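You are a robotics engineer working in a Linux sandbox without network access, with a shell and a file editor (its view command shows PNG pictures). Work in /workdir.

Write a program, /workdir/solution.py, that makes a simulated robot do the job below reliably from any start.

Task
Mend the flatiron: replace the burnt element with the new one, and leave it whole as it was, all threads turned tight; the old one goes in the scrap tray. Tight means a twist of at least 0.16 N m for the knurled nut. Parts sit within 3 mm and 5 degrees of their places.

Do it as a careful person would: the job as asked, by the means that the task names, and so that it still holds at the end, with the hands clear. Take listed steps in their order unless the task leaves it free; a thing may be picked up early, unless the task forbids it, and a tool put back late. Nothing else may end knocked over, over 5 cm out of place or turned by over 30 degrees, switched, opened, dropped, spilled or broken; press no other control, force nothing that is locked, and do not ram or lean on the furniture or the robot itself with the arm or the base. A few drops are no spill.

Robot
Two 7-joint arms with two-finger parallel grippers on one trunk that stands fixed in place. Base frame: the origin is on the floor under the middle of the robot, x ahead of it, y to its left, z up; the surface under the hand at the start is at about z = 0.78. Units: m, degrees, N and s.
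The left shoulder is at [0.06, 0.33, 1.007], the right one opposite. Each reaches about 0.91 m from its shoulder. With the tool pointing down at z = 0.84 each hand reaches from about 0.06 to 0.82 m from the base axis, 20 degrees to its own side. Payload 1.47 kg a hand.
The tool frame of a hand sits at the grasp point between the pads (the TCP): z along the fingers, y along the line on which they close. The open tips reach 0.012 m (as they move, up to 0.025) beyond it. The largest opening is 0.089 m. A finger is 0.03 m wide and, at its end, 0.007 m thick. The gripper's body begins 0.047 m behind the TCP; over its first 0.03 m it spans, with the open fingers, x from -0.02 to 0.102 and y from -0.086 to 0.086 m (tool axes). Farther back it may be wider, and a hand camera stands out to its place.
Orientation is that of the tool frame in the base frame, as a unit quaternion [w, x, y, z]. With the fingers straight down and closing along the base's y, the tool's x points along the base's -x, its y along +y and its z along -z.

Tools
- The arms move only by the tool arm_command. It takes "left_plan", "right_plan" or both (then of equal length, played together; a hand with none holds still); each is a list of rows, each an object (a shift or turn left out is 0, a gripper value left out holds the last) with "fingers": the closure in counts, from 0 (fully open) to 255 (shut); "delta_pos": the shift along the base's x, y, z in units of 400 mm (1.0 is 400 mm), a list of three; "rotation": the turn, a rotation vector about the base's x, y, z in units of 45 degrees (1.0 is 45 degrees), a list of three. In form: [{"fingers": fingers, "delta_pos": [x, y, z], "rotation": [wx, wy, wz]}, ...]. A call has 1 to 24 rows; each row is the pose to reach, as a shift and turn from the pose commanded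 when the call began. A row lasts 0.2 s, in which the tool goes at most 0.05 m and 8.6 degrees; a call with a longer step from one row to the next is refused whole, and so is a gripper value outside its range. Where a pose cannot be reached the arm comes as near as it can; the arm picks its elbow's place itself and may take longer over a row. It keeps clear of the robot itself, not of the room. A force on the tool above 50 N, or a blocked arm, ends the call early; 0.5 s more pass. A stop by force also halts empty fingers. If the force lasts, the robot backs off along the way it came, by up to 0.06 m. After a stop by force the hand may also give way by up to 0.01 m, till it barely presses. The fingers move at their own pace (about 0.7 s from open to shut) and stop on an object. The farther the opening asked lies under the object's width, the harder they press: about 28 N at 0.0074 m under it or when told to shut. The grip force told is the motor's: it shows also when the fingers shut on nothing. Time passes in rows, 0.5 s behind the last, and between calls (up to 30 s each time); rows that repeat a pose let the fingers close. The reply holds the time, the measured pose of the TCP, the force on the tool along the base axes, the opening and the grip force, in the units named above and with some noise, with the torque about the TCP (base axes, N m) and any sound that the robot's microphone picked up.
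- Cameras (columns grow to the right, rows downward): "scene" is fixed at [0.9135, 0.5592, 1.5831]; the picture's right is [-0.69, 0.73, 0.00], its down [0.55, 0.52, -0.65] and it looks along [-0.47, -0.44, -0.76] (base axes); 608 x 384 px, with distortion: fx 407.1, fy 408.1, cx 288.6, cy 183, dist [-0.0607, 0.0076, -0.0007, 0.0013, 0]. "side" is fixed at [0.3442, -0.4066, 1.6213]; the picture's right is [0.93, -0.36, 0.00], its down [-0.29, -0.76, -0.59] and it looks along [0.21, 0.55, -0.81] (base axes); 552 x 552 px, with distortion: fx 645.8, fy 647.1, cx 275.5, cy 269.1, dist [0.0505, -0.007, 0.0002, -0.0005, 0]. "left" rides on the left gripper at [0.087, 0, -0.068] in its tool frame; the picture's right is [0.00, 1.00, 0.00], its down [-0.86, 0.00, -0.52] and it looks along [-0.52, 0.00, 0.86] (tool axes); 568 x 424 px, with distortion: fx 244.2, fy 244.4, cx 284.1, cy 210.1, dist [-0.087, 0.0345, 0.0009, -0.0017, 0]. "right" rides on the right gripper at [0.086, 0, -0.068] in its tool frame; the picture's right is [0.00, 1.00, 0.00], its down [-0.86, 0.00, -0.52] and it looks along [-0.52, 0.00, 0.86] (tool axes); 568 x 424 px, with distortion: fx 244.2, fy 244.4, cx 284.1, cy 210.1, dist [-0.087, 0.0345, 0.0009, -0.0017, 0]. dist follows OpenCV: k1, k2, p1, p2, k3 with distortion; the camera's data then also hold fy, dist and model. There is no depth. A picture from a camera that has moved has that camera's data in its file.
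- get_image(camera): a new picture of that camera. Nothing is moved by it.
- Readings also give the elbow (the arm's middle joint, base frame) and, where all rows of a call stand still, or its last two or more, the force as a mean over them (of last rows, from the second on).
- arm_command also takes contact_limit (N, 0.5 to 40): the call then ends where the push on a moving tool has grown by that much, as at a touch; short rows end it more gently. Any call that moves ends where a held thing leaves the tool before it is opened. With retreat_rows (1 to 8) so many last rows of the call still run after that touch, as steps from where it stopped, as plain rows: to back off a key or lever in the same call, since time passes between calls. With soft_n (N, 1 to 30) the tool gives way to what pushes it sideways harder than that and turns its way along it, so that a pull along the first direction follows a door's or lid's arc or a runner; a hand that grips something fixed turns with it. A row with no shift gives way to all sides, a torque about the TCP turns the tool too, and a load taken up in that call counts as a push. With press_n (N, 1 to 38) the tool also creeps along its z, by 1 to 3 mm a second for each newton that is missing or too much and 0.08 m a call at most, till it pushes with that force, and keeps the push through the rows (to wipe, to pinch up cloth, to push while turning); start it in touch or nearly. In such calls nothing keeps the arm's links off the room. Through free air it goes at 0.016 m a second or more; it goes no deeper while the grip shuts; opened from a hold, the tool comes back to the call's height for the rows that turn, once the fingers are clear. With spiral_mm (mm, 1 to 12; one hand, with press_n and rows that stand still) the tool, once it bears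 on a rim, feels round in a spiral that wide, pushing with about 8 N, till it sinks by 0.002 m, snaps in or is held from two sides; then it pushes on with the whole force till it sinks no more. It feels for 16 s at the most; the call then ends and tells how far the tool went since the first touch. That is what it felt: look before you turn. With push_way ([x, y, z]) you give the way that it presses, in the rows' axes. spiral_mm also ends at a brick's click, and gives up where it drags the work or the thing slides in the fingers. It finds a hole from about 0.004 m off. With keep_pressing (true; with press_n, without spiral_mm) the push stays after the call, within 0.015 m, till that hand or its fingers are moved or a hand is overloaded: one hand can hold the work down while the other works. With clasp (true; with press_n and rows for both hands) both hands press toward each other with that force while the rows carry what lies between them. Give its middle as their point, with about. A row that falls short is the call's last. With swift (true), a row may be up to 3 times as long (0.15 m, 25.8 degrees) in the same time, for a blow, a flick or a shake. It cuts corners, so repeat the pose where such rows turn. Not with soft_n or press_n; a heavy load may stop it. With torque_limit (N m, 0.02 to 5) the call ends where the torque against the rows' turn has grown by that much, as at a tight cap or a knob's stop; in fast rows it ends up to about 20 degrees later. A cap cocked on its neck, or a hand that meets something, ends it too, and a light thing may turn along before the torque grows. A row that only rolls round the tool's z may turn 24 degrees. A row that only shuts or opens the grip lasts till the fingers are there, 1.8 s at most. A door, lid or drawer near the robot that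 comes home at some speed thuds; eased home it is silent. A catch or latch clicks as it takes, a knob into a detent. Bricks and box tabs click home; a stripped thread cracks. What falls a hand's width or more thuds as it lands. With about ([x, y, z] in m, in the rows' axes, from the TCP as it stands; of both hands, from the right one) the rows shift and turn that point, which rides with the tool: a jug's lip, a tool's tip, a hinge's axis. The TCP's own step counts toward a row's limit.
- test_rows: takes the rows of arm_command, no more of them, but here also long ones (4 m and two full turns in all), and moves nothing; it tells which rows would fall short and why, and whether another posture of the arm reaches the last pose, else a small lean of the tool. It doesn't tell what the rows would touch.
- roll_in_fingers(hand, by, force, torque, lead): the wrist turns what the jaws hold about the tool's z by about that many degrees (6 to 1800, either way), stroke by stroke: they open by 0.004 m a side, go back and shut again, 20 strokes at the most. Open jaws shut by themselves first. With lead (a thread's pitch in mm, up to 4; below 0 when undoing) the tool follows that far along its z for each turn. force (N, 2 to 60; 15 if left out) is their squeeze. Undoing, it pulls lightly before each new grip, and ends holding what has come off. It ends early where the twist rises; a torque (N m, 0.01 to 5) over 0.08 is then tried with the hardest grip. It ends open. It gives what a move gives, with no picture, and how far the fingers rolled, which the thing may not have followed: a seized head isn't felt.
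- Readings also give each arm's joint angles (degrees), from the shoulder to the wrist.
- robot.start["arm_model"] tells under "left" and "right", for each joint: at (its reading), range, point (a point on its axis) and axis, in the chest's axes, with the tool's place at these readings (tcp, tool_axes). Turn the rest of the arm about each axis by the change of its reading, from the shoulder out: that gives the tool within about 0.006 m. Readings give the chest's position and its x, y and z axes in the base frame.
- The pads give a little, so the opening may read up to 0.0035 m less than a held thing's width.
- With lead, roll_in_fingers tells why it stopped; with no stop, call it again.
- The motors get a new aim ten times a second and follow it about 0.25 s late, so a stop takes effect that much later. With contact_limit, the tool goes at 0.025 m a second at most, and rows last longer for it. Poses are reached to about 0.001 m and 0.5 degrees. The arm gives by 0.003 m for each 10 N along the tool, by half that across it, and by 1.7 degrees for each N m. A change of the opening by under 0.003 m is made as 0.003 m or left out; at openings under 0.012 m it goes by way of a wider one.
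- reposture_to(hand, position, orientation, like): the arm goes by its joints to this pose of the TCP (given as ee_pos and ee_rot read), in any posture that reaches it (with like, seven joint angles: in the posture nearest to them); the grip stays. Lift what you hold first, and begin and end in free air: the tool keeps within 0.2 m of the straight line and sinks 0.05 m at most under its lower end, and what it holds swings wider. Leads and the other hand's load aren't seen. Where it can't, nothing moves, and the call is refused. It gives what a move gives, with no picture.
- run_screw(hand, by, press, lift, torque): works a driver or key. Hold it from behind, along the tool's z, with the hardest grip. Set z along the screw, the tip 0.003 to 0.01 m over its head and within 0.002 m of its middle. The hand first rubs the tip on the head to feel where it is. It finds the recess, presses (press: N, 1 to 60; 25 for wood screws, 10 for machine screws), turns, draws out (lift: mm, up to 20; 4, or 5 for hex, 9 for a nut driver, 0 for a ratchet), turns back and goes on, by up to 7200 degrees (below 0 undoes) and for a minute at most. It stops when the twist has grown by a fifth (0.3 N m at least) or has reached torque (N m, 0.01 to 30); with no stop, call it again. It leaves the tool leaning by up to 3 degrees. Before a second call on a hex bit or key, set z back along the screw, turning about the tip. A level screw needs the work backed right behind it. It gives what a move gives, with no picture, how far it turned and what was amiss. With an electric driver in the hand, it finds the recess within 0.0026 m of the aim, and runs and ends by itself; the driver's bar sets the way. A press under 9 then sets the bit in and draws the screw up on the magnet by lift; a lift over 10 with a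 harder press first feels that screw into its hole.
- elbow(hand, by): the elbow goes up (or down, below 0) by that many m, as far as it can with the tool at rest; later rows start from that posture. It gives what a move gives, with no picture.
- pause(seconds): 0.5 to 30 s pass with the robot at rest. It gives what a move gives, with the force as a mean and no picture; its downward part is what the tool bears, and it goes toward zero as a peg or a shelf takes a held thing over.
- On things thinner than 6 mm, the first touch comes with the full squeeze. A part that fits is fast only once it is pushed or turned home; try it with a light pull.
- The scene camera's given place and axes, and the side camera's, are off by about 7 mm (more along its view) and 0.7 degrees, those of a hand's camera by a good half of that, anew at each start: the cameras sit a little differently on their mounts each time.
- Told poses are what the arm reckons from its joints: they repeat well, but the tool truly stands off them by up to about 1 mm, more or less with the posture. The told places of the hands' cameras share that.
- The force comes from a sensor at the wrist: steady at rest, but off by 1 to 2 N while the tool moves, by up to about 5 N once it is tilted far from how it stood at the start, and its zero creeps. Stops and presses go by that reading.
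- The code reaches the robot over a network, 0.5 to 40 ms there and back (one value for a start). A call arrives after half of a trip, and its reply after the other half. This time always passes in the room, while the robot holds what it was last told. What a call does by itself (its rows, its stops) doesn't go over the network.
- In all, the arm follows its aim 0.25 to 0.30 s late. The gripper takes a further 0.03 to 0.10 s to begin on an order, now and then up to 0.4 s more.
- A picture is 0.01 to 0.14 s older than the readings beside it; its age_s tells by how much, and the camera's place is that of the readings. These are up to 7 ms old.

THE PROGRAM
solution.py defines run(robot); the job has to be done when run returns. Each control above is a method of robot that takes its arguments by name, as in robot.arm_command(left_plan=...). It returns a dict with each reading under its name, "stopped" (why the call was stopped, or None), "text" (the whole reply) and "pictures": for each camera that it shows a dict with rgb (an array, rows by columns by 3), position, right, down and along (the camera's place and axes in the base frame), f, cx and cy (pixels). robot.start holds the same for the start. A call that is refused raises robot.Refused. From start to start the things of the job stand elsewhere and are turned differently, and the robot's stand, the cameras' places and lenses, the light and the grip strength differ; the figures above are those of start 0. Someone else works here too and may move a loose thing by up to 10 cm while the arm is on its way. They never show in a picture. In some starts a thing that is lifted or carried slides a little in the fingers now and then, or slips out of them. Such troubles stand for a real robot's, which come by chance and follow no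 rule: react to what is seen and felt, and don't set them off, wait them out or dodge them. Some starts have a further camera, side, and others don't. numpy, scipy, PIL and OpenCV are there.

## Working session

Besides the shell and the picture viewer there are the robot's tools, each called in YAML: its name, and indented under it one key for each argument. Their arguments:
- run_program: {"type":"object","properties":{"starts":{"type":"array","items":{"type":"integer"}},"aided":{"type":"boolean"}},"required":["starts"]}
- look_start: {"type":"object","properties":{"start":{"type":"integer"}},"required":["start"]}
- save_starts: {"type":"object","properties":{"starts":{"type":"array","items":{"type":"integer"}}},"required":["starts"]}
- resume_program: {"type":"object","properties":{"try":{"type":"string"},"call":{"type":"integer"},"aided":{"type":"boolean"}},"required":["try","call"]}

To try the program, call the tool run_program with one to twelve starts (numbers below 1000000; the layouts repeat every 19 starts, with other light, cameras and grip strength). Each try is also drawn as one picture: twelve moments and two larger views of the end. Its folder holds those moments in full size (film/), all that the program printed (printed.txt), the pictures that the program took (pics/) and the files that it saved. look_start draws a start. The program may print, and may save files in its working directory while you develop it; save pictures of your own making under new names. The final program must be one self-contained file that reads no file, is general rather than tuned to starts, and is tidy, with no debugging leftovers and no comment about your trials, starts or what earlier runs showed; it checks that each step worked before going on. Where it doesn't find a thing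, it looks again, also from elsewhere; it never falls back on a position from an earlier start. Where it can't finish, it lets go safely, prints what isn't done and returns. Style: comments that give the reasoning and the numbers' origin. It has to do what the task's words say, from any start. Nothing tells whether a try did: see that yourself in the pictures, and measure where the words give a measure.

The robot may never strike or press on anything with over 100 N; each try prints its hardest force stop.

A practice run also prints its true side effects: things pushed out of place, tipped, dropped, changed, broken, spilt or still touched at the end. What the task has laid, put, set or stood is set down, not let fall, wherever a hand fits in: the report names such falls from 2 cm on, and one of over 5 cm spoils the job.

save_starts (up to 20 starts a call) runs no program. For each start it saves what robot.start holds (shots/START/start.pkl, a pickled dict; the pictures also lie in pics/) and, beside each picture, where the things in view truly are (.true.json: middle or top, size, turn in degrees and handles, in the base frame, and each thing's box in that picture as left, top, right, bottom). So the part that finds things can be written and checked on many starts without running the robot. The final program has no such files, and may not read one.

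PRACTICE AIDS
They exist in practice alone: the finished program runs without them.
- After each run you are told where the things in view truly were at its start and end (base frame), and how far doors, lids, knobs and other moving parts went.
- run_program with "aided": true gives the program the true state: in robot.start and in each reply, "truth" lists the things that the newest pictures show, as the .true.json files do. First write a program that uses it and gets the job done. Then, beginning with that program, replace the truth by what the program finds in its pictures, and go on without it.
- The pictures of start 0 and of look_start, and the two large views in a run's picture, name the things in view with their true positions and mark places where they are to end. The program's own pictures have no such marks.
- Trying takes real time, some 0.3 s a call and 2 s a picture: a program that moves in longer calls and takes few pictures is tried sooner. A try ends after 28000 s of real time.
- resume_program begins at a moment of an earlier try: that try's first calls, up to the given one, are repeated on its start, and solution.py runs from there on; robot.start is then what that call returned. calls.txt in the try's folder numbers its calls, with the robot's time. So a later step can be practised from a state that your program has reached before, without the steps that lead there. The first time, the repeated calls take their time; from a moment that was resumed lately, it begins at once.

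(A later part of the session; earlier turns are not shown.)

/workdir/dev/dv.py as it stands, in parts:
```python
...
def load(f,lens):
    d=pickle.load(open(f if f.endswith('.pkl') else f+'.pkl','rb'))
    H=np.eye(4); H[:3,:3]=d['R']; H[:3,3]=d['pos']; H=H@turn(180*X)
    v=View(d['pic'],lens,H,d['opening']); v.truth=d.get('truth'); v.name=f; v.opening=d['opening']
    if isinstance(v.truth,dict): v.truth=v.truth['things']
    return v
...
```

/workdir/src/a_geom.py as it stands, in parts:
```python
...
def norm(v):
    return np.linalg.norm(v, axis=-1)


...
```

```bash
cd /workdir; cat dev/dv.py dev/t5.py dev/t6.py dev/t7.py; cat dev/e9.py; cat dev/lib0.py
```

```text
import pickle,glob,json,time,sys,os
sys.path.insert(0,'/workdir/dev')
for _f in sorted(glob.glob('/workdir/src/[a-g]_*.py')): exec(compile(open(_f).read(),_f,'exec'))
from mont import mont
np.set_printoptions(suppress=True,precision=3,linewidth=200)
def load(f,lens):
    d=pickle.load(open(f if f.endswith('.pkl') else f+'.pkl','rb'))
    H=np.eye(4); H[:3,:3]=d['R']; H[:3,3]=d['pos']; H=H@turn(180*X)
    v=View(d['pic'],lens,H,d['opening']); v.truth=d.get('truth'); v.name=f; v.opening=d['opening']
    if isinstance(v.truth,dict): v.truth=v.truth['things']
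    return v
def tr(v,name):
    T=v.truth if hasattr(v,'truth') else v
    return [t for t in T if t['name']==name]
def ps(T):
    e=Rotation.from_matrix(T[:3,:3]).as_euler('ZYX',degrees=True)
    return '(%.2f %.2f %.2f | %.2f %.2f %.2f)'%(*(T[:3,3]*1000),*e)
def draw(v,things,sc=3,others=(),crop=True,pad=20):
    im=cv2.resize(v.image.astype(np.uint8)[...,::-1].copy(),None,fx=sc,fy=sc,interpolation=cv2.INTER_CUBIC); allp=[]
    for t in things:
        p,a,o,k,w=t.edges(v,[*things,*others])
        if not len(p): continue
        off,wd,cl,g=match_edges(v,p,a,o,k,0.4*MM); uv=v.project(p); allp.append(uv)
        for u,d,c in zip(uv,off,cl):
            col=(0,255,0) if abs(d)<0.5 and c>0.3 else (0,255,255) if abs(d)<1.2 and c>0.3 else (0,0,255)
            cv2.circle(im,tuple(np.round(((u+0.5)*sc-0.5)*16).astype(int)),18,col,-1,cv2.LINE_AA,4)
    if crop and allp:
        a=np.concatenate(allp); lo=np.maximum(a.min(0)-pad,0).astype(int)*sc; hi=(a.max(0)+pad).astype(int)*sc
        im=im[lo[1]:hi[1],lo[0]:hi[0]]
    return im
def ortho(v,T,x0,x1,y0,y1,z,res,grid=10):
    # part frame, mm. cols: x, rows: -y
    xs=np.arange(x0,x1,res); ys=np.arange(y1,y0,-res); Xg,Yg=np.meshgrid(xs,ys)
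    P=carry(T,np.stack([Xg,Yg,np.full_like(Xg,z)],-1)*MM)
    im=cv2.remap(v.image,v.project(P).astype(np.float32),None,cv2.INTER_CUBIC).clip(0,255).astype(np.uint8)[...,::-1].copy()
    if grid:
        for x in np.arange(np.ceil(x0/grid)*grid,x1,grid):
            for y in np.arange(np.ceil(y0/grid)*grid,y1,grid):
                cv2.circle(im,(int(round((x-x0)/res)),int(round((y1-y)/res))),3 if x%50==0 and y%50==0 else 1,(255,128,0),-1)
    return im
exec(open('/workdir/dev/dv.py').read())
IRON=Shape('iron').add(BASE,np.eye(4)).add(HOOD,shift(0,0,.008)).add(HANDLE,shift(0,0,.034)).add(NUT,shift(.05,0,.104)).add(NUT,shift(-.05,0,.104))
L={};ims=[]
for s in (1,2,3,5,6,9,10,11,13,14,16,17):
    lens=Lens()
    V=[load('runs/010_start%d/%s'%(s,n),lens) for n in ('s0','s1','c0','c1','c2','e0','e1','e2')]
    T=sum([v.truth for v in V],[]); b=tr(T,'flatiron base')[0]; c=b['centre']; M=flat(*c[:2],.784,b['yaw'])@shift(-.01,0,0)
    t0=time.time()
    mat=[fit([Thing(MAT,f,(8,8,3,0,0,4))],V[:2],10*MM) for f in search(MAT,V[:2],(c[0]-.03,c[0]+.03,c[1]-.03,c[1]+.03),.78,1)][0]
    C=[fit([Thing(IRON,f,(8,8,3,0,0,4))],V[:2],8*MM) for f in search(IRON,V[:2],(c[0]-.03,c[0]+.03,c[1]-.03,c[1]+.03),.784)]
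    sc=[round(float(x.score),2) for x in C]; iron=max(C,key=lambda t:t.score); m0=mat.score
    mat.pose[2,3]=.78; iron.pose[2,3]=.784; mat.doubt=iron.doubt=(5,5,0,0,0,3)
    fit([mat],V[:5],10*MM,others=[iron],lens_doubt=(3,3,5,.5,.5,.5))
    x,y=iron.pose[:2,3]; y0=yaw_of(iron.pose)
    C=[fit([Thing(IRON,f,(3,3,0,0,0,2))],V[2:5],3*MM) for f in search(IRON,V[2:5],(x-.03,x+.03,y-.03,y+.03),.784,2,np.r_[y0-12:y0+13:3,y0+168:y0+193:3])]
    sc=[round(float(x.score),2) for x in C]; iron=max(C,key=lambda t:t.score)
    fit([iron,mat],V[:5],2*MM,lens_doubt=(3,3,5,.5,.5,.5))
    print(s,'%.1fs'%(time.time()-t0),sc,'%.2f'%m0,'lens',ps(lens.error),'iron',ps(inv(M)@iron.pose),'%.2f %.2f'%(iron.score,mat.score))
    print('    per view',*[(inv(iron.pose)@fit([Thing(IRON,iron.pose,(2,2,1,0,0,1))],[v],2*MM).pose)[:3,3].round(4)*1000 for v in V[2:5]])
    ims.append(draw(V[3],[iron,mat],2)); L[s]=lens.error
pickle.dump(L,open('v/lens.pkl','wb'))
mont(ims,'v/m2.png',4,.8)
exec(open('/workdir/dev/dv.py').read())
L=pickle.load(open('v/lens.pkl','rb')); ims=[]
for s in L:
    lens=Lens(); lens.error=L[s]
    V=[load('runs/010_start%d/%s'%(s,n),lens) for n in ('e0','e1')]
    T=sum([v.truth for v in V],[]); b=tr(T,'new element')[0]; c=b['centre']; t0=time.time()
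    f=search(NEW,V,(c[0]-.1,c[0]+.1,c[1]-.1,c[1]+.1),.795)[0]; R=[]
    for a,p in [(0,0),(0,7),(0,-7),(10,0),(-10,0),(10,7),(-10,7),(10,-7),(-10,-7)]:
        t=Thing(NEW,f@turn([a,p,0]),(6,6,8,8,6,4)); fit([t],V,6*MM,rounds=10); R.append(t)
    t=max(R,key=lambda t:t.score)
    print(s,'%.1fs'%(time.time()-t0),(carry(t.pose,[.008,0,.008])-c).round(4)*1000,b['yaw'],b['tilt'],ps(t.pose),'%.1f'%tilt_of(t.pose),np.array([r.score for r in R]).round(2),flush=True)
    ims.append(draw(V[0],[t],2))
mont(ims,'v/m1.png',4)
exec(open('/workdir/dev/dv.py').read())
IRON=Shape('iron').add(BASE,np.eye(4)).add(HOOD,shift(0,0,.008)).add(HANDLE,shift(0,0,.034)).add(NUT,shift(.05,0,.104)).add(NUT,shift(-.05,0,.104))
L=pickle.load(open('v/lens.pkl','rb')); ims=[]
class P:
    def __init__(s,shape,z,h): s.shape=shape; s.grip=shift(0,0,z); s.carry_height=h
parts=[P(HOOD,.054,.976),P(PLATE,.0345,.957),P(HANDLE,.074,.996),P(NUT,.0275,.95),P(NUT,.0275,.95)]
class R: pass
for s in L:
    lens=Lens(); lens.error=L[s]; R.start=pickle.load(open('runs/010_start%d/start.pkl'%s,'rb')); hand=Hand(R,'left')
    V=[load('runs/010_start%d/%s'%(s,n),lens) for n in ('s0','s1','c0','c1','c2','e0','e1')]
    T=sum([v.truth for v in V],[]); g=lambda n,z,dx=0:flat(*tr(T,n)[0]['centre'][:2],z,tr(T,n)[0]['yaw'])@shift(dx,0,0)
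    mat=Thing(MAT,g('flatiron base',.78)); iron=Thing(IRON,g('flatiron base',.784,-.01)); tray=Thing(TRAY,g('scrap tray',.78)); el=Thing(NEW,g('new element',.795,-.009))
    t0=time.time(); tb=Table(V,mat,el); t1=time.time()-t0
    need=[iron.pose@shift(-.08,0,.038),el.pose@shift(-.08,0,.03),tray.pose@shift(-.09,0,.034)]
    try: spots=tb.plan(parts,hand,[mat,iron,tray,el],iron.pose,need)
    except Trouble as e: print(e); spots=[]
    cup=tr(T,'plastic cup')
    print(s,'%.1f %.1f'%(t1,time.time()-t0),'front %.3f left %.3f'%(tb.front,tb.left),cup and (cup[0]['centre'][0]-.35,cup[0]['centre'][1]+.08),'spare',hand.spare(np.array(need)).round(3))
    A=[v.from_above(tb.xs,tb.ys,.78) for v in V]; im=(sum(i*w[...,None]**2 for i,w in A)/(sum(w**2 for i,w in A)[...,None]+1e-6)).astype(np.uint8)[...,::-1].copy()
    im[~tb.bare]//=2; im[tb.heights([Thing(p.shape,q) for p,q in zip(parts,spots)])>0]=(0,200,0)
    i,j=tb.cells(np.array([tb.front,tb.left])); im[i]=(255,0,0); im[:,j]=(255,0,0)
    ims.append(im[::-1,::-1])
mont(ims,'v/m1.png',3,1.3)
def q_(R): 
    x,y,z,w=Rot.from_matrix(R).as_quat(); return [w,x,y,z]
def run(robot):
    T=robot.start['truth']; Z=np.array([0,0,1.])
    L=Arm(robot,'left'); Rr=Arm(robot,'right'); K=Kin(robot.start,'left')
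    pickle.dump(robot.start,open('start.pkl','wb'))
    Rr.move([0.30,-0.42,1.12]); Rr.show('right')
    L.move([0.47,0.42,1.10],down(0),fingers=250); L.show('S1'); L.snap('s0')
    L.move([0.47,0.08,1.10],down(0)); L.show('S2'); L.snap('s1')
    T=T+L.robot.get_image(camera='scene')['truth']
    b=thing(T,'flatiron base')[0]; yaw=b['yaw']; c=np.array(b['centre'])-0.01*Rz(yaw)[:,0]
    sh=np.array([0.06,0.33,0]); d=c-sh; d[2]=0; r=np.linalg.norm(d); p=sh+d*min(1,0.63/r); p[2]=0.99
    az=np.degrees(np.arctan2(d[1],d[0]))
    def rep(p,y):
        q=K.ik(p,down(y),[-az,20,0,100,0,60,180+y-az]); 
        L.take(robot.reposture_to(hand='left',position=list(p),orientation=q_(down(y)),like=list(q))); L.sync(); L.show('repost'); print(q)
    L.move([p[0],p[1],1.02],down(-45)); rep(p,-45)
    def roll(deg):
        k=int(np.ceil(abs(deg)/24))
        L.take(robot.arm_command(left_plan=[{'rotation':[0,0,deg*(i+1)/k/45]} for i in range(k)])); L.sync(); L.show('roll')
    L.snap('c0'); roll(-115); L.snap('c1'); roll(-115); L.snap('c2')
    for z in [0.81,0.85,0.915,0.94,0.99]:
        rows=[{'delta_pos':list((sh+d/r*rr+z*Z-L.pos)/0.4)} for rr in np.arange(0.64,0.75,0.005)]
        print(z,robot.test_rows(left_plan=rows)['text'][:200])
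    e=thing(T,'new element')[0]; ec=np.array(e['centre']); d=ec-sh; d[2]=0; r=np.linalg.norm(d); p=sh+d*min(1,0.63/r); p[2]=0.99
    L.move(p); L.snap('e0'); roll(150); L.snap('e1'); L.move(p-0.07*Z); L.snap('e2'); L.truth()
import numpy as np, cv2, pickle, json
from scipy.spatial.transform import Rotation as Rot

np.set_printoptions(suppress=True,linewidth=200)
def quat_R(q): return Rot.from_quat([q[1],q[2],q[3],q[0]]).as_matrix()
def Rz(d): return Rot.from_euler('z',d,degrees=True).as_matrix()
def Ry(d): return Rot.from_euler('y',d,degrees=True).as_matrix()
def Rx(d): return Rot.from_euler('x',d,degrees=True).as_matrix()
DOWN=np.diag([-1.,1,-1])
def down(yaw=0,pitch=0,roll=0): return Rz(yaw)@Ry(pitch)@Rx(roll)@DOWN
def counts(w): return float(np.clip(252.5-w*2820,0,255))
class Arm:
    def __init__(s,robot,hand):
        s.robot=robot; s.hand=hand; s.take(robot.start); s.sync()
    def take(s,r):
        s.r=r; h=s.hand
        s.pos=np.array(r[h+'_ee_pos']); s.R=quat_R(r[h+'_ee_rot']); s.force=np.array(r[h+'_force']); s.tq=np.array(r[h+'_ft_torque'])
        s.opening=r[h+'_opening']; s.grip=r[h+'_grasp_force']; s.q=np.array(r[h+'_joint angles'])
        return r
    def sync(s): s.cp=s.pos.copy(); s.cR=s.R.copy()
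    def show(s,tag=''):
        e=Rot.from_matrix(s.R@DOWN).as_euler('ZYX',degrees=True)
        print(tag,'t',s.r['time_s'],'pos',s.pos,'ypr',e.round(1),'F',s.force,'T',s.tq,'open',s.opening,s.grip,'q',s.q,'stop',(s.r['stopped'] or '')[:90],flush=True)
    def move(s,p=None,R=None,fingers=None,step=0.045,astep=8,hold=0,**kw):
        p=s.cp if p is None else np.array(p,float); R=s.cR if R is None else R
        if np.linalg.norm(s.cp-s.pos)>0.002 or np.linalg.norm(Rot.from_matrix(s.R@s.cR.T).as_rotvec(degrees=True))>1: s.sync()
        while True:
            d=p-s.cp; w=Rot.from_matrix(R@s.cR.T).as_rotvec(degrees=True)
            n=max(1,int(np.ceil(max(np.linalg.norm(d)/step,np.linalg.norm(w)/astep))))
            m=min(n,24-hold)
            rows=[{'delta_pos':list(d*(i+1)/n/0.4),'rotation':list(w*(i+1)/n/45)} for i in range(m)]
            if m==n: rows+= [dict(rows[-1]) for _ in range(hold)]
            if fingers is not None:
                for r in rows: r['fingers']=fingers
            r=s.take(s.robot.arm_command(**{s.hand+'_plan':rows},**kw))
            if r['stopped'] or 'press_n' in kw or 'soft_n' in kw: s.sync(); return r
            s.cp=s.cp+d*m/n; s.cR=Rot.from_rotvec(w*m/n,degrees=True).as_matrix()@s.cR
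            if m==n: return r
    def fine(s,p,R):
        s.move(p,R,hold=1); s.sync(); return s.move(p,R,hold=1)
    def grip_to(s,w):
        return s.move(fingers=counts(w) if w>0 else 255,hold=1)
    def extra(s,tag=''):
        print(tag,[l for l in s.r['text'].split('\n') if not l.startswith(('left_','right_','chest','time_s')) or 'mean' in l and l.startswith(s.hand)],flush=True)
    def truth(s,*names):
        T=s.robot.get_image(camera='scene')['truth']+s.robot.get_image(camera=s.hand)['truth']
        out=[]
        for t in T:
            if t not in out and (not names or any(n in t['name'] for n in names)): out.append(t); print('   T',t['name'],t.get('centre'),t['size'],t['yaw'],t.get('tilt'),t.get('foot_top_z'))
        return out
    def snap(s,name=None):
        r=s.robot.get_image(camera=s.hand)
        p=r['pictures'][s.hand]
        if name:
            pickle.dump({'pic':p,'pos':s.pos,'R':s.R,'truth':r.get('truth'),'opening':s.opening},open(name+'.pkl','wb'))
            cv2.imwrite(name+'.png',p['rgb'][...,::-1])
        return p
CAM=np.array([0.087,0,-0.068]); CAMDIR=np.array([-0.518,0,0.855])
def aim(target,dist,R):
    return np.array(target)-R@(CAM+CAMDIR*dist)
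def thing(truth,name):
    if isinstance(truth,dict): truth=truth['things']
    return [t for t in truth if t['name']==name]
class Kin:
    def __init__(s,start,hand):
        m=start['arm_model'][hand]; s.at=np.array(m['at']); s.lim=np.array(m['range']); 
        c=np.array(start['chest position']); A=np.array(start['chest axes']).T
        s.pt=np.array(m['point'])@A.T+c; s.ax=np.array(m['axis'])@A.T; s.ax/=np.linalg.norm(s.ax,axis=1)[:,None]
        s.tcp=A@np.array(m['tcp'])+c; s.R0=A@Rot.from_matrix(np.array(m['tool_axes']).T).as_matrix()
    def fk(s,q):
        R=np.eye(3); t=np.zeros(3); P=[];W=[]
        for i in range(7):
            P.append(R@s.pt[i]+t); W.append(R@s.ax[i])
            Ri=cv2.Rodrigues(s.ax[i]*np.radians(q[i]-s.at[i]))[0]
            t=t+R@(s.pt[i]-Ri@s.pt[i]); R=R@Ri
        p=R@s.tcp+t; P=np.array(P); W=np.array(W)
        return p,R@s.R0,np.vstack([np.cross(W,p-P).T,W.T])
    def ik(s,p,R,q0):
        q=np.array(q0,float)
        for it in range(60):
            a,B,J=s.fk(q); e=np.r_[p-a,cv2.Rodrigues(R@B.T)[0].ravel()*0.3]; J[3:]*=0.3
            if np.linalg.norm(e)<1e-4: return q
            dq=np.degrees(J.T@np.linalg.solve(J@J.T+1e-4*np.eye(6),e)); dq*=min(1,25/np.abs(dq).max())
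            q=np.clip(q+dq,s.lim[:,0],s.lim[:,1])
        return None
```

```bash
cd /workdir; ls runs runs/010_start10 runs/010_start10/pics shots/10 shots/10/pics; cat dev/mont.py; python3 -c "
import json,glob
for f in sorted(glob.glob('shots/10/pics/*scene*.true.json')):
    d=json.load(open(f)); 
    for t in (d['things'] if isinstance(d,dict) else d): print(t)
"
```

```text
runs:
002_start0
003_start0
004_start0
005_start0
006_start0
007_start0
008_start0
009_start0
010_start1
010_start10
010_start11
010_start13
010_start14
010_start16
010_start17
010_start2
010_start3
010_start5
010_start6
010_start9

runs/010_start10:
c0.pkl
c0.png
c1.pkl
c1.png
c2.pkl
c2.png
calls.txt
e0.pkl
e0.png
e1.pkl
e1.png
e2.pkl
e2.png
film
film.png
pics
printed.txt
s0.pkl
s0.png
s1.pkl
s1.png
solution.py
start.pkl

runs/010_start10/pics:
000_left.json
000_left.png
000_right.json
000_right.png
000_scene.json
000_scene.png
000_side.json
000_side.png
003_left.json
003_left.png
006_left.json
006_left.png
007_scene.json
007_scene.png
011_left.json
011_left.png
013_left.json
013_left.png
015_left.json
015_left.png
023_left.json
023_left.png
025_left.json
025_left.png
027_left.json
027_left.png
028_scene.json
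028_scene.png
029_left.json
029_left.png

shots/10:
pics
start.pkl

shots/10/pics:
000_left.json
000_left.png
000_left.true.json
000_right.json
000_right.png
000_right.true.json
000_scene.json
000_scene.png
000_scene.true.json
000_side.json
000_side.png
000_side.true.json
import sys,cv2,numpy as np
def mont(files,out,cols=3,scale=1.0,crop=None):
    ims=[]
    for f in files:
        im=cv2.imread(f) if isinstance(f,str) else f
        if crop: im=im[crop[1]:crop[3],crop[0]:crop[2]]
        if scale!=1: im=cv2.resize(im,None,fx=scale,fy=scale,interpolation=cv2.INTER_CUBIC if scale>1 else cv2.INTER_AREA)
        ims.append(im)
    h=max(i.shape[0] for i in ims); w=max(i.shape[1] for i in ims)
    rows=(len(ims)+cols-1)//cols
    M=np.zeros((rows*h,cols*w,3),np.uint8)
    for k,i in enumerate(ims):
        M[k//cols*h:k//cols*h+i.shape[0],k%cols*w:k%cols*w+i.shape[1]]=i
    cv2.imwrite(out,M)
if __name__=='__main__':
    mont(sys.argv[4:],sys.argv[1],int(sys.argv[2]),float(sys.argv[3]))
{'name': 'flatiron base', 'centre': [0.707, 0.108, 0.843], 'size': [0.199, 0.108, 0.118], 'yaw': -78.0, 'tilt': 0, 'foot_top_z': [0.784, 0.902], 'box': [211, 156, 275, 210]}
{'name': 'new element', 'centre': [0.697, 0.428, 0.804], 'size': [0.183, 0.094, 0.016], 'yaw': 152.0, 'tilt': 0, 'foot_top_z': [0.796, 0.812], 'box': [177, 124, 211, 147]}
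{'name': 'chrome hood', 'centre': [0.707, 0.108, 0.812], 'size': [0.198, 0.107, 0.04], 'yaw': -78.0, 'tilt': 0, 'foot_top_z': [0.792, 0.832], 'box': [211, 172, 275, 208]}
{'name': 'red flatiron handle', 'centre': [0.703, 0.127, 0.853], 'size': [0.145, 0.026, 0.07], 'yaw': -78.0, 'tilt': 0, 'foot_top_z': [0.818, 0.888], 'box': [217, 160, 262, 196]}
{'name': 'knurled nut', 'centre': [0.694, 0.167, 0.894], 'size': [0.026, 0.025, 0.012], 'yaw': -78.0, 'tilt': 0, 'foot_top_z': [0.888, 0.9], 'box': [223, 154, 233, 164]}
{'name': 'knurled nut', 'centre': [0.715, 0.069, 0.894], 'size': [0.026, 0.025, 0.012], 'yaw': -78.0, 'tilt': 0, 'foot_top_z': [0.888, 0.9], 'box': [252, 169, 262, 179]}
{'name': 'scrap', 'top': [0.746, -0.197, 0.784], 'size': [0.229, 0.129], 'yaw': -85.0}
```

View /workdir/v/m1.png

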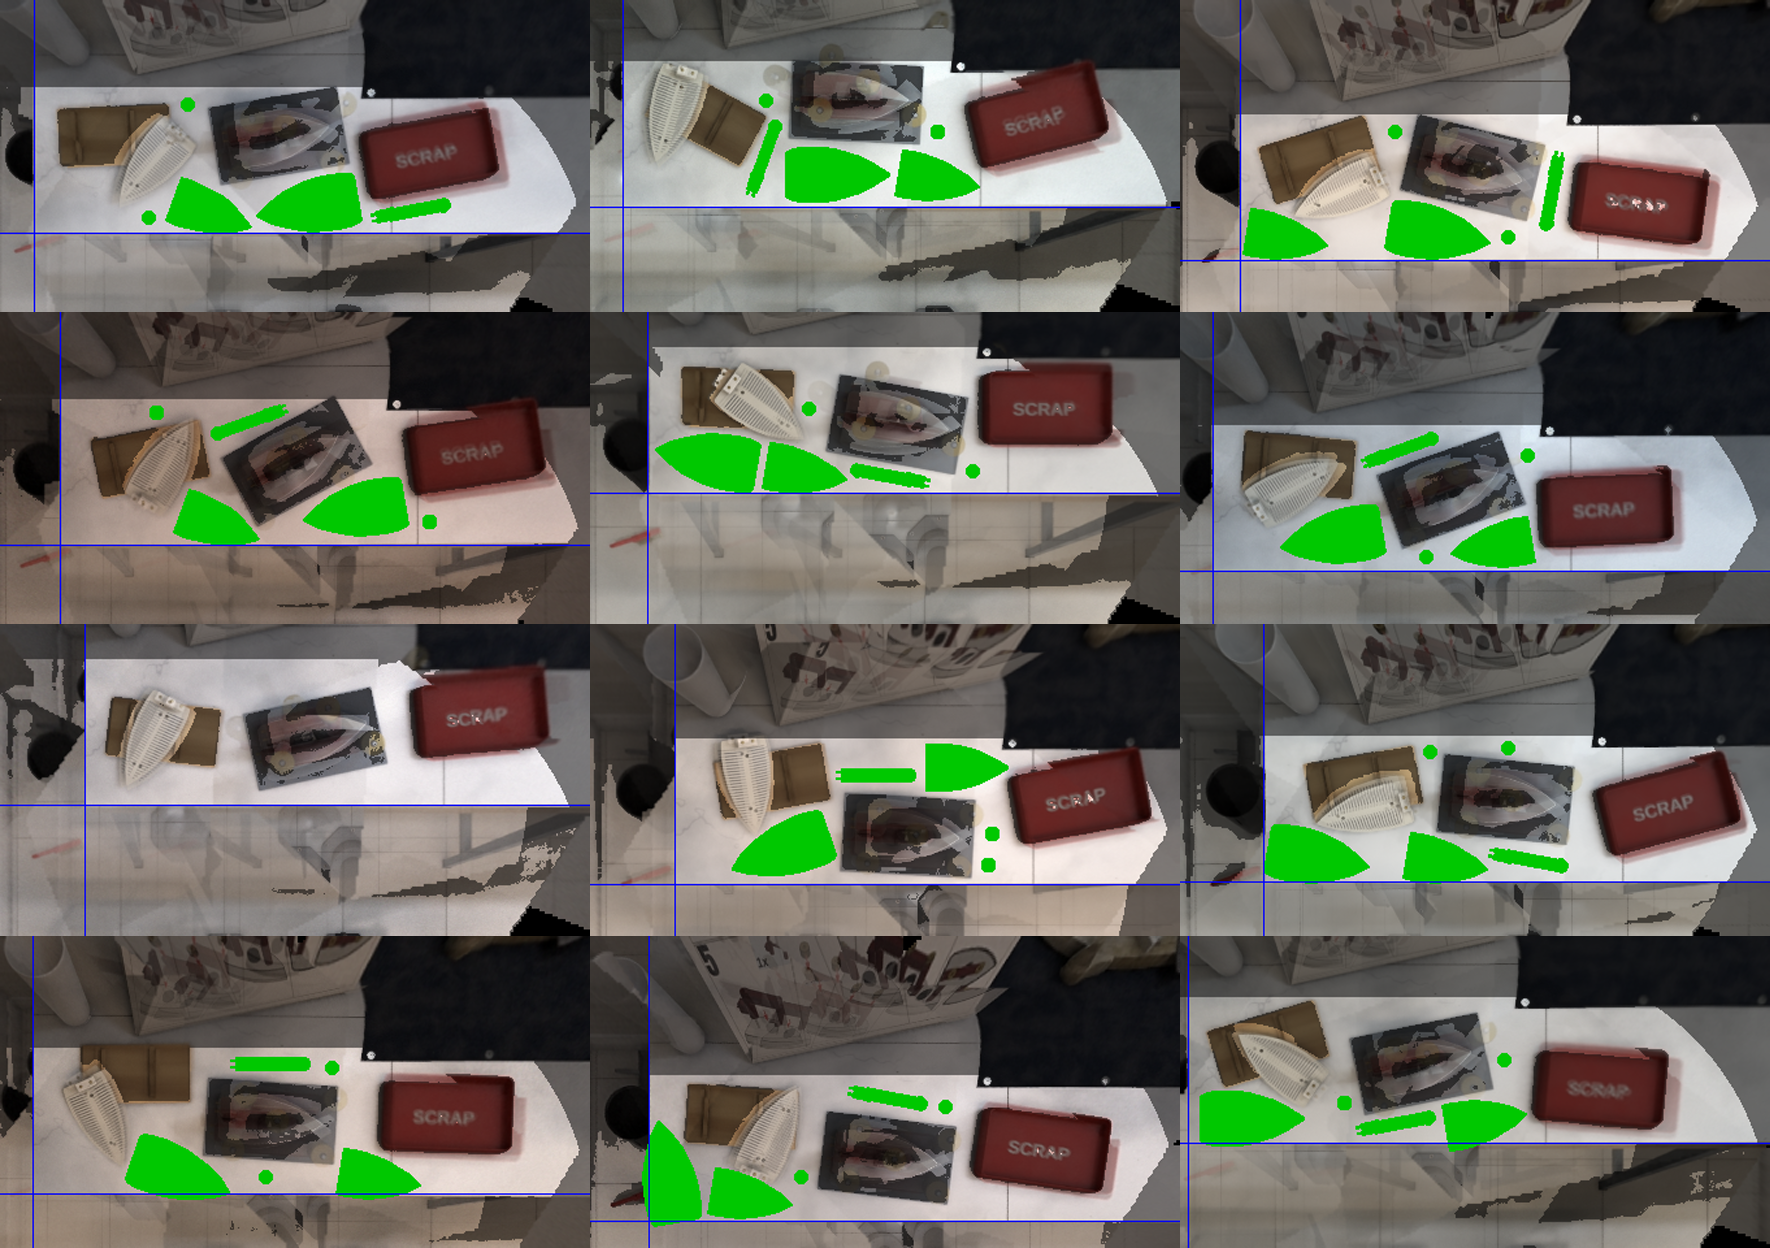

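```bash
cd /workdir; ls dev; for f in dev/e6.py dev/e7.py dev/e8.py; do echo "## $f"; cat $f; done; echo; cut -c1-260 runs/009_start0/printed.txt | tail -42
```

```text
dv.py
e1.py
e2.py
e3.py
e4.py
e5.py
e6.py
e7.py
e8.py
e9.py
lib0.py
mont.py
o1.py
shapefit.py
t1.py
t2.py
t3.py
t4.py
t5.py
t6.py
t7.py
vis0.py
## dev/e6.py
def q_(R): 
    x,y,z,w=Rot.from_matrix(R).as_quat(); return [w,x,y,z]
def run(robot):
    L=Arm(robot,'left')
    yaw=-91; iron=np.array([0.539,0.17,0.843]); g=np.array([0.5393,0.1795,0])
    R=down(yaw); ax=Rz(yaw)[:,0]; ay=Rz(yaw)[:,1]; Z=np.array([0,0,1.])
    def tour(tag,tg,views):
        for i,(d,y,pt) in enumerate(views):
            Rv=down(y,pt); p=aim(tg,d,Rv); L.move(p,Rv,fingers=0); L.snap('%s%02d'%(tag,i))
    def rep(p,R,q7): L.take(robot.reposture_to(hand='left',position=list(p),orientation=q_(R),like=[17,10,0,105,0,65,q7])); L.sync(); L.show('repost')
    def probe(p,R,offs,depth):
        for o in offs:
            q=p+(o[0]*ax+o[1]*ay)/1000
            L.fine(q,R); r=L.move(q-depth*Z,step=0.002,contact_limit=3); L.show('probe %s dz %.1f'%(o,1000*(L.pos[2]-q[2])))
            L.move(q+0.002*Z,step=0.004)
    rep(g+0.98*Z,R,108)
    L.grip_to(0.035); L.fine(g+0.87*Z,R); L.snap('p_above'); L.move(g+0.829*Z,step=0.005,contact_limit=4); L.show('plate down'); L.snap('p_at')
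    L.grip_to(0); L.show('grip plate'); L.snap('p_grip')
    r=L.move(g+0.945*Z,step=0.005,contact_limit=10); L.show('lift')
    if r['stopped']: L.grip_to(0.035); L.move(g+0.98*Z); return
    L.move(hold=3); L.extra(); L.snap('p_up'); L.truth('plate')
    probe(g+0.941*Z,R,[(0,0),(0,1),(0,2),(0,-1),(0,-2),(1,0),(2,0),(-1,0),(-2,0),(0,3),(3,0)],0.012); L.truth('plate','base')
    p=np.array([0.418,0.255,0]); L.move(L.cp+0.01*Z); L.move(p+0.955*Z); L.snap('p_mid'); L.move(p+0.825*Z); L.move(p+0.80*Z,step=0.002,contact_limit=4); L.show('down')
    L.grip_to(0.035); L.move(p+0.98*Z); L.truth('plate'); L.snap('p_parked')
    rep(g+0.98*Z,R,108)
    tour('e',iron-[0,0,0.04],[(0.26,-91,0),(0.26,-91,25),(0.26,-45,10),(0.26,-180,10),(0.26,-271,10)])
    e=g-0.083*ax; R2=down(yaw-180)
    L.move(e+0.98*Z,R2); rep(e+0.98*Z,R2,-72)
    L.grip_to(0.055); L.fine(e+0.87*Z,R2); L.snap('e2_above'); L.move(e+0.822*Z,step=0.005,contact_limit=3); L.show('el down nose-side'); L.snap('e2_at')
    L.move(e+0.95*Z); L.move(R=down(yaw-90)); L.move(R=R)
    L.fine(e+0.87*Z,R); L.snap('e1_above'); L.move(e+0.822*Z,step=0.005,contact_limit=3); L.show('el down heel-side'); L.snap('e1_at')
    L.grip_to(0); L.show('grip el'); L.snap('e1_grip'); z0=L.pos[2]
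    r=L.move(e+(z0+0.117)*Z,step=0.005,contact_limit=10); L.show('lift')
    if r['stopped']: L.grip_to(0.055); L.move(e+0.98*Z); return
    L.move(hold=3); L.extra(); L.snap('e1_up'); L.truth('burnt')
    for o in [(0,0),(0,1),(0,-1),(1,0),(-1,0),(0,2),(0,-2),(2,0),(-2,0)]:
        probe(e+(z0+0.115)*Z,R,[o],0.012); L.truth('burnt')
    L.snap('e1_end')
## dev/e7.py
def q_(R): 
    x,y,z,w=Rot.from_matrix(R).as_quat(); return [w,x,y,z]
def run(robot):
    L=Arm(robot,'left'); Z=np.array([0,0,1.])
    L.show('start')
    n=np.array([0.5402,0.2295,0])
    L.move(L.cp+0.02*Z)
    def rep(p,R,q7): L.take(robot.reposture_to(hand='left',position=list(p),orientation=q_(R),like=[17,10,0,105,0,65,q7])); L.sync(); L.show('repost')
    rep(n+0.96*Z,down(-30),165)
    def call(rows,**kw):
        t=L.r['time_s']; L.take(robot.arm_command(left_plan=rows,**kw)); L.sync(); L.show('  %.1fs'%(L.r['time_s']-t))
        return L.r
    def turn(deg,step=24,lead=0.001,dz=0):
        k=int(np.ceil(abs(deg)/step))
        return [{'rotation':[0,0,deg*(i+1)/k/45],'delta_pos':[0,0,(dz+lead*deg/360*(i+1)/k)/0.4]} for i in range(k)]
    R=down(-30)
    for off in [(0.002,0),(0.001,0)]:
        L.fine(n+[off[0],off[1],0.932],R); r=L.move(n+[off[0],off[1],0.917],step=0.002,contact_limit=4); L.show('set on'); L.truth('nut')
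        if L.pos[2]<0.923: break
    L.sync()
    call(turn(-20,dz=-0.0007)); L.truth('nut')
    call(turn(-300)); L.truth('nut')
    z0=L.pos.copy(); r=L.move(L.cp+0.008*Z,step=0.002,contact_limit=5); L.show('pull'); L.move(z0)
    total=320
    for s in range(8):
        op=counts(0.032)
        try:
            call([{'fingers':op}]+[dict(r,fingers=op) for r in turn(320,36 if s==0 else 24,0)],**({'swift':True} if s==0 else {}))
        except robot.Refused as e:
            print(e); call([{'fingers':op}]+[dict(r,fingers=op) for r in turn(320,24,0)])
        if total>1900: break
        r=call([{'fingers':255}]+turn(-320),torque_limit=0.15); total+=320; L.truth('nut','base') if s%2 else 0
        if r['stopped']: break
    print('total',total)
    call([{'fingers':255}])
    r=call(turn(-280,12),torque_limit=0.1); L.truth('nut','base')
    for i in range(6):
        call(turn(-3,1)+turn(-3)*3); L.extra()
        if abs(L.tq[2])>0.25: break
    L.truth('nut','base')
    L.take(robot.roll_in_fingers(hand='left',by=90,force=15,lead=1.0,torque=0.25)); L.sync(); L.show('roll'); L.extra(); L.truth('nut','base')
    L.move(R=down(-200)) ; L.grip_to(0)
    for i in range(8):
        call(turn(3,1)+turn(3)*3)
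    L.truth('nut','base')
## dev/e8.py
def run(robot):
    L=Arm(robot,'left'); Z=np.array([0,0,1.])
    def call(rows,**kw):
        t=L.r['time_s']; L.take(robot.arm_command(left_plan=rows,**kw)); L.sync(); L.show('  %.1fs'%(L.r['time_s']-t))
        return L.r
    def turn(deg,step=24,lead=0.001,dz=0):
        k=int(np.ceil(abs(deg)/step))
        return [{'rotation':[0,0,deg*(i+1)/k/45],'delta_pos':[0,0,(dz+lead*deg/360*(i+1)/k)/0.4]} for i in range(k)]
    op=counts(0.032)
    def back(d): call([{'fingers':op}]+[dict(r,fingers=op) for r in turn(d,24,0)])
    back(140)
    call([{'fingers':255}]+turn(-276,12),torque_limit=0.08); L.extra(); L.truth('nut','base')
    for i in range(10):
        call(turn(-4,2)+turn(-4)*2)
        if abs(L.tq[2])>0.25: break
    L.truth('nut','base')
    call([{'fingers':op}]); L.truth('nut','base'); call([{'fingers':255}])
    print('loosen')
    for i in range(6):
        call(turn(4,2)+turn(4)*2)
    call(turn(90)); L.truth('nut','base')
    L.take(robot.roll_in_fingers(hand='left',by=200,force=15,lead=1.0,torque=0.25)); L.sync(); L.show('roll'); L.extra(); L.truth('nut','base')
    call([{'fingers':255}])
    for i in range(4):
        call(turn(-3,1.5)+turn(-3)*2)
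    L.truth('nut','base')
    call([{'fingers':op}]); L.move(L.cp+0.03*Z)
    n=[0.5385,0.13,0.9215]
    L.move([n[0],n[1],0.95]); L.move(R=down(-40)); L.fine(n,down(-40))
    for i in range(8):
        r=call([{'fingers':255}]+turn(-300),torque_limit=0.1)
        if r['stopped']: break
        back(300)
    L.extra(); L.truth('nut','base')
    for i in range(4):
        call(turn(-3,1.5)+turn(-3)*2)
    L.truth('nut','base')

   T knurled nut [0.542, 0.23, 0.894] [0.026, 0.025, 0.012] 101.0 0 [0.888, 0.9]
   T knurled nut [0.538, 0.13, 0.9] [0.026, 0.025, 0.012] -93.0 0 [0.894, 0.906]
roll t 571.9 pos [0.5406 0.2302 0.9201] ypr [155.4  -0.1  -0.1] F [-0.3 -0.8  0.1] T [ 0.12 -0.04 -0.02] open 0.0375 0.1 q [  5.5   6.8   6.5 116.8  -1.1  56.5 -12. ] stop the twist at the wrist rose to the torque asked for
 ['left_mean force: [-0.23, -0.76, 0.11]', 'fingers rolled: 107.0', 'strokes: 3', 'stopped: the twist at the wrist rose to the torque asked for']
   T flatiron base [0.54, 0.171, 0.843] [0.199, 0.108, 0.118] -92.0 0 [0.784, 0.902]
   T knurled nut [0.542, 0.23, 0.894] [0.026, 0.025, 0.012] -13.0 0 [0.888, 0.9]
   T knurled nut [0.538, 0.13, 0.9] [0.026, 0.025, 0.012] -93.0 0 [0.894, 0.906]
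  1.0s t 572.9 pos [0.5406 0.2302 0.9201] ypr [155.4  -0.1  -0.1] F [-0.4 -0.8  0. ] T [ 0.1  -0.06 -0.03] open 0.0257 27.4 q [  5.5   6.8   6.5 116.8  -1.1  56.5 -12. ] stop 
  1.4s t 574.3 pos [0.5406 0.2303 0.9201] ypr [153.1  -0.   -0.1] F [-0.6 -0.6  0. ] T [ 0.06 -0.11  0.21] open 0.026 27.8 q [  5.4   6.8   6.6 116.8  -1.1  56.5 -14.4] stop 
  1.4s t 575.7 pos [0.5406 0.2303 0.9201] ypr [150.1  -0.   -0.1] F [-0.9 -0.4  0.1] T [ 0.02 -0.14  0.19] open 0.026 28.6 q [  5.2   6.8   6.8 116.8  -1.1  56.4 -17.4] stop 
  1.3s t 577.0 pos [0.5406 0.2305 0.9201] ypr [146.8   0.    0. ] F [-0.5 -0.8  0.1] T [ 0.14 -0.08  0.12] open 0.026 27.9 q [  5.    6.8   6.9 116.8  -1.1  56.4 -20.7] stop 
  1.4s t 578.4 pos [0.5406 0.2305 0.9201] ypr [144.   0.   0.] F [-0.1 -0.6  0.2] T [ 0.13 -0.01  0.08] open 0.026 28.2 q [  4.9   6.8   7.1 116.8  -1.1  56.4 -23.5] stop 
   T flatiron base [0.54, 0.171, 0.843] [0.199, 0.108, 0.118] -92.0 0 [0.784, 0.902]
   T knurled nut [0.542, 0.23, 0.894] [0.026, 0.025, 0.012] -14.0 0 [0.888, 0.9]
   T knurled nut [0.538, 0.13, 0.9] [0.026, 0.025, 0.012] -93.0 0 [0.894, 0.906]
  1.1s t 579.5 pos [0.5406 0.2305 0.9201] ypr [143.5   0.    0. ] F [-0.5 -0.6  0. ] T [ 0.09 -0.08 -0.02] open 0.0329 0.1 q [  4.9   6.8   7.1 116.8  -1.1  56.4 -24. ] stop 
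  3.9s t 592.4 pos [0.5386 0.1305 0.9206] ypr [19.8  0.   0. ] F [-0.9 -0.6 -0.3] T [ 0.05 -0.09 -0.02] open 0.026 27.7 q [  -1.4   13.    25.9  110.1   -6.6   58.3 -132.8] stop 
  3.6s t 596.0 pos [0.5386 0.1305 0.9208] ypr [-39.8  -0.2   0.2] F [-0.4 -0.5 -0.2] T [ 0.09 -0.05 -0.02] open 0.0319 0.1 q [ 24.5  11.5  -2.  110.5   0.3  57.7 162.7] stop 
  4.0s t 600.0 pos [0.5383 0.1303 0.9202] ypr [20.1 -0.   0.1] F [-0.6 -1.1 -0.2] T [ 0.06 -0.11 -0.03] open 0.0251 28.2 q [  -0.6   12.9   25.1  110.2   -6.5   58.3 -132.6] stop 
  3.5s t 603.5 pos [0.539  0.131  0.9204] ypr [-39.5  -0.3   0.1] F [-0.1 -0.6 -0.6] T [ 0.08 -0.01 -0.02] open 0.0325 0.0 q [ 25.1  11.6  -2.8 110.6   0.7  57.6 162.6] stop 
  4.0s t 607.5 pos [0.5376 0.13   0.9193] ypr [19.9 -0.   0.1] F [-3.8 -2.1  0.2] T [ 0.   -0.05  0.  ] open 0.0248 27.4 q [  -0.3   12.9   24.7  110.4   -6.3   58.1 -132.9] stop 
  3.6s t 611.1 pos [0.5383 0.1305 0.9196] ypr [-39.5  -0.   -0.1] F [-1.2 -0.8 -0.2] T [ 0.12 -0.18 -0.03] open 0.0319 0.1 q [ 25.5  11.8  -3.1 110.4   0.8  57.8 162.4] stop 
  4.3s t 615.4 pos [0.538  0.1301 0.919 ] ypr [20.   0.2  0. ] F [-3.2 -2.6  0.1] T [ 0.1  -0.11  0.  ] open 0.026 28.4 q [  -0.2   12.9   24.5  110.3   -6.1   58.1 -133. ] stop 
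  3.6s t 619.0 pos [0.5389 0.1301 0.9187] ypr [-39.6   0.    0.1] F [-0.8 -0.9 -0.1] T [ 0.11 -0.12 -0.03] open 0.0319 0.0 q [ 25.8  11.9  -3.3 110.4   0.7  57.7 162.6] stop 
  4.0s t 623.0 pos [0.5384 0.1301 0.918 ] ypr [20.  -0.   0.1] F [-1.  -1.3  0.1] T [ 0.07 -0.09  0.01] open 0.0257 28.1 q [   0.    13.    24.4  110.4   -6.4   58.  -132.7] stop 
  3.5s t 626.5 pos [0.5386 0.131  0.9175] ypr [-39.7  -0.3  -0. ] F [-0.6 -0.1 -0.1] T [ 0.   -0.09 -0.03] open 0.0329 0.0 q [ 25.8  11.7  -3.5 110.9   0.9  57.2 162.3] stop 
  4.4s t 630.9 pos [0.5383 0.1301 0.917 ] ypr [19.9  0.1  0.1] F [-3.2 -2.5  0.4] T [ 0.11 -0.11 -0.01] open 0.0248 27.5 q [  -0.1   13.2   24.4  110.4   -6.4   57.9 -132.9] stop 
  3.6s t 634.5 pos [0.5382 0.1303 0.9168] ypr [-39.6  -0.1   0. ] F [-0.5 -0.4  0.4] T [ 0.05 -0.06 -0.02] open 0.0319 0.0 q [ 26.   11.8  -3.5 110.8   0.8  57.2 162.5] stop 
  3.5s t 638.0 pos [0.5382 0.1304 0.916 ] ypr [19.8  0.   0. ] F [-2.6 -1.9  0.1] T [ 0.05 -0.04 -0.02] open 0.026 28.0 q [   0.    13.1   24.3  110.6   -6.3   57.6 -133.1] stop 
  3.6s t 641.6 pos [0.5381 0.1308 0.9158] ypr [-39.7  -0.1   0. ] F [-0.3 -0.2  0. ] T [ 0.03 -0.04 -0.02] open 0.0319 0.1 q [ 26.2  11.9  -3.8 110.9   0.9  57.1 162.2] stop 
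  1.9s t 643.5 pos [0.538  0.1302 0.9159] ypr [-115.9   -0.3   -0. ] F [-1.  -1.   0.2] T [ 0.09  0.   -0.1 ] open 0.0248 27.7 q [ 19.7  12.    3.1 110.7  -0.4  57.4  87. ] stop stopped in row 6 (left hand): the torque grew by the amount asked; the commanded p
 ["left joints allow a turn about the tool's z of: [270.0, -90.0]", 'stopped in row 6 (left hand): the torque grew by the amount asked; the commanded pose is now the measured one']
   T flatiron base [0.54, 0.171, 0.843] [0.199, 0.108, 0.118] -92.0 0 [0.784, 0.902]
   T knurled nut [0.542, 0.23, 0.894] [0.026, 0.025, 0.012] -14.0 0 [0.888, 0.9]
   T knurled nut [0.539, 0.13, 0.894] [0.026, 0.025, 0.012] -116.0 0 [0.888, 0.9]
  1.4s t 644.9 pos [0.5382 0.1306 0.9159] ypr [-118.3   -0.4    0. ] F [0.3 0.3 0. ] T [ 0.04 -0.02  0.21] open 0.0248 27.2 q [ 19.5  12.    3.3 110.7  -0.4  57.4  84.5] stop 
  1.4s t 646.3 pos [0.5381 0.1305 0.9159] ypr [-121.4   -0.4    0. ] F [-0.8 -0.6  0.8] T [ 0.11 -0.02  0.29] open 0.0248 27.7 q [ 19.2  12.    3.5 110.7  -0.4  57.4  81.5] stop 
  1.4s t 647.7 pos [0.5382 0.1306 0.9159] ypr [-124.5   -0.4    0. ] F [-0.2 -0.5  0.4] T [ 0.03 -0.06  0.3 ] open 0.0251 28.1 q [ 18.9  12.1   3.8 110.6  -0.5  57.5  78.5] stop 
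  1.3s t 649.0 pos [0.5383 0.1307 0.9159] ypr [-127.5   -0.4    0.1] F [-0.1 -0.8  0.5] T [0.12 0.   0.24] open 0.0251 28.1 q [ 18.7  12.1   4.1 110.6  -0.5  57.5  75.3] stop 
   T flatiron base [0.54, 0.171, 0.843] [0.199, 0.108, 0.118] -92.0 0 [0.784, 0.902]
   T knurled nut [0.542, 0.23, 0.894] [0.026, 0.025, 0.012] -14.0 0 [0.888, 0.9]
   T knurled nut [0.539, 0.13, 0.894] [0.026, 0.025, 0.012] -121.0 0 [0.888, 0.9]
```

```bash
cd /workdir; python3 - <<'E'
import json,glob,numpy as np
sh=np.array([.06,.33])
for s in range(19):
    T={}
    for f in sorted(glob.glob('shots/%d/pics/*.true.json'%s)):
        d=json.load(open(f))
        for t in (d['things'] if isinstance(d,dict) else d): T[t['name']]=t
    o=[]
    for n in ('flatiron base','new element','scrap tray','scrap'):
        if n in T:
            t=T[n]; c=t.get('centre') or t['top']; o.append('%s (%.3f %.3f %.3f) y%4d t%s r%.3f'%(n[:5],*c,t['yaw'],t.get('tilt'),np.linalg.norm(np.array(c[:2])-sh)))
    print(s,' | '.join(o[:3]))
print(T.keys())
E
```

```text
0 flati (0.539 0.170 0.843) y -91 t0 r0.505 | new e (0.489 0.404 0.800) y 176 t8 r0.435 | scrap (0.537 -0.113 0.791) y -91 t0 r0.651
1 flati (0.667 0.179 0.843) y -81 t0 r0.625 | new e (0.609 0.426 0.801) y 139 t6 r0.557 | scrap (0.628 -0.100 0.791) y -80 t0 r0.712
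2 flati (0.731 0.202 0.843) y -93 t0 r0.683 | new e (0.702 0.558 0.804) y 164 t0 r0.681 | scrap (0.692 -0.136 0.791) y -76 t0 r0.785
3 flati (0.607 0.152 0.843) y-104 t0 r0.575 | new e (0.554 0.410 0.798) y 114 t13 r0.500 | scrap (0.538 -0.157 0.791) y -98 t0 r0.682
4 flati (0.624 0.218 0.843) y -89 t0 r0.575 | new e (0.584 0.477 0.802) y 145 t6 r0.544 | scrap (0.636 -0.054 0.791) y -98 t0 r0.692
5 flati (0.641 0.145 0.843) y -61 t0 r0.610 | new e (0.641 0.389 0.805) y -32 t5 r0.584 | scrap (0.655 -0.186 0.791) y -82 t0 r0.788
6 flati (0.712 0.124 0.843) y-100 t0 r0.684 | new e (0.737 0.375 0.804) y-126 t0 r0.678 | scrap (0.741 -0.152 0.784) y -90 tNone r0.834
7 flati (0.611 0.102 0.843) y -74 t0 r0.596 | new e (0.651 0.438 0.800) y 149 t5 r0.601 | scrap (0.641 -0.238 0.791) y -85 t0 r0.813
8 flati (0.641 0.200 0.843) y -99 t0 r0.595 | new e (0.615 0.516 0.804) y 161 t0 r0.585 | scrap (0.603 -0.070 0.791) y -89 t0 r0.674
9 flati (0.586 0.191 0.843) y -70 t0 r0.544 | new e (0.592 0.486 0.805) y -62 t12 r0.554 | scrap (0.547 -0.097 0.791) y -88 t0 r0.648
10 flati (0.707 0.108 0.843) y -78 t0 r0.684 | new e (0.697 0.428 0.804) y 152 t0 r0.644 | scrap (0.746 -0.197 0.784) y -85 tNone r0.865
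11 flati (0.523 0.102 0.843) y -93 t0 r0.516 | new e (0.619 0.405 0.802) y-171 t7 r0.564 | scrap (0.590 -0.216 0.791) y -80 t0 r0.761
12 flati (0.584 0.150 0.843) y -97 t0 r0.554 | new e (0.602 0.522 0.804) y  59 t0 r0.575 | scrap (0.578 -0.128 0.791) y -90 t0 r0.691
13 flati (0.590 0.087 0.843) y -96 t0 r0.583 | new e (0.565 0.359 0.802) y 103 t19 r0.506 | scrap (0.572 -0.211 0.791) y -76 t0 r0.745
14 flati (0.572 0.194 0.843) y -93 t0 r0.530 | new e (0.567 0.517 0.798) y-154 t14 r0.540 | scrap (0.579 -0.135 0.791) y -92 t0 r0.697
15 flati (0.663 0.079 0.843) y -80 t0 r0.653 | new e (0.663 0.438 0.804) y  98 t0 r0.613 | scrap (0.652 -0.202 0.791) y -87 t0 r0.796
16 flati (0.503 0.144 0.843) y -97 t0 r0.480 | new e (0.556 0.356 0.802) y -27 t7 r0.497 | scrap (0.517 -0.143 0.791) y -98 t0 r0.658
17 flati (0.683 0.251 0.843) y -79 t0 r0.628 | new e (0.683 0.526 0.803) y  55 t12 r0.653 | scrap (0.631 -0.085 0.791) y -95 t0 r0.706
18 flati (0.603 0.230 0.843) y-103 t0 r0.552 | new e (0.631 0.565 0.804) y 112 t0 r0.617 | scrap (0.630 -0.077 0.791) y -92 t0 r0.700
dict_keys(['flatiron base', 'new element', 'chrome hood', 'red flatiron handle', 'knurled nut', 'scrap', 'scrap tray', 'grey silicone mat'])
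```

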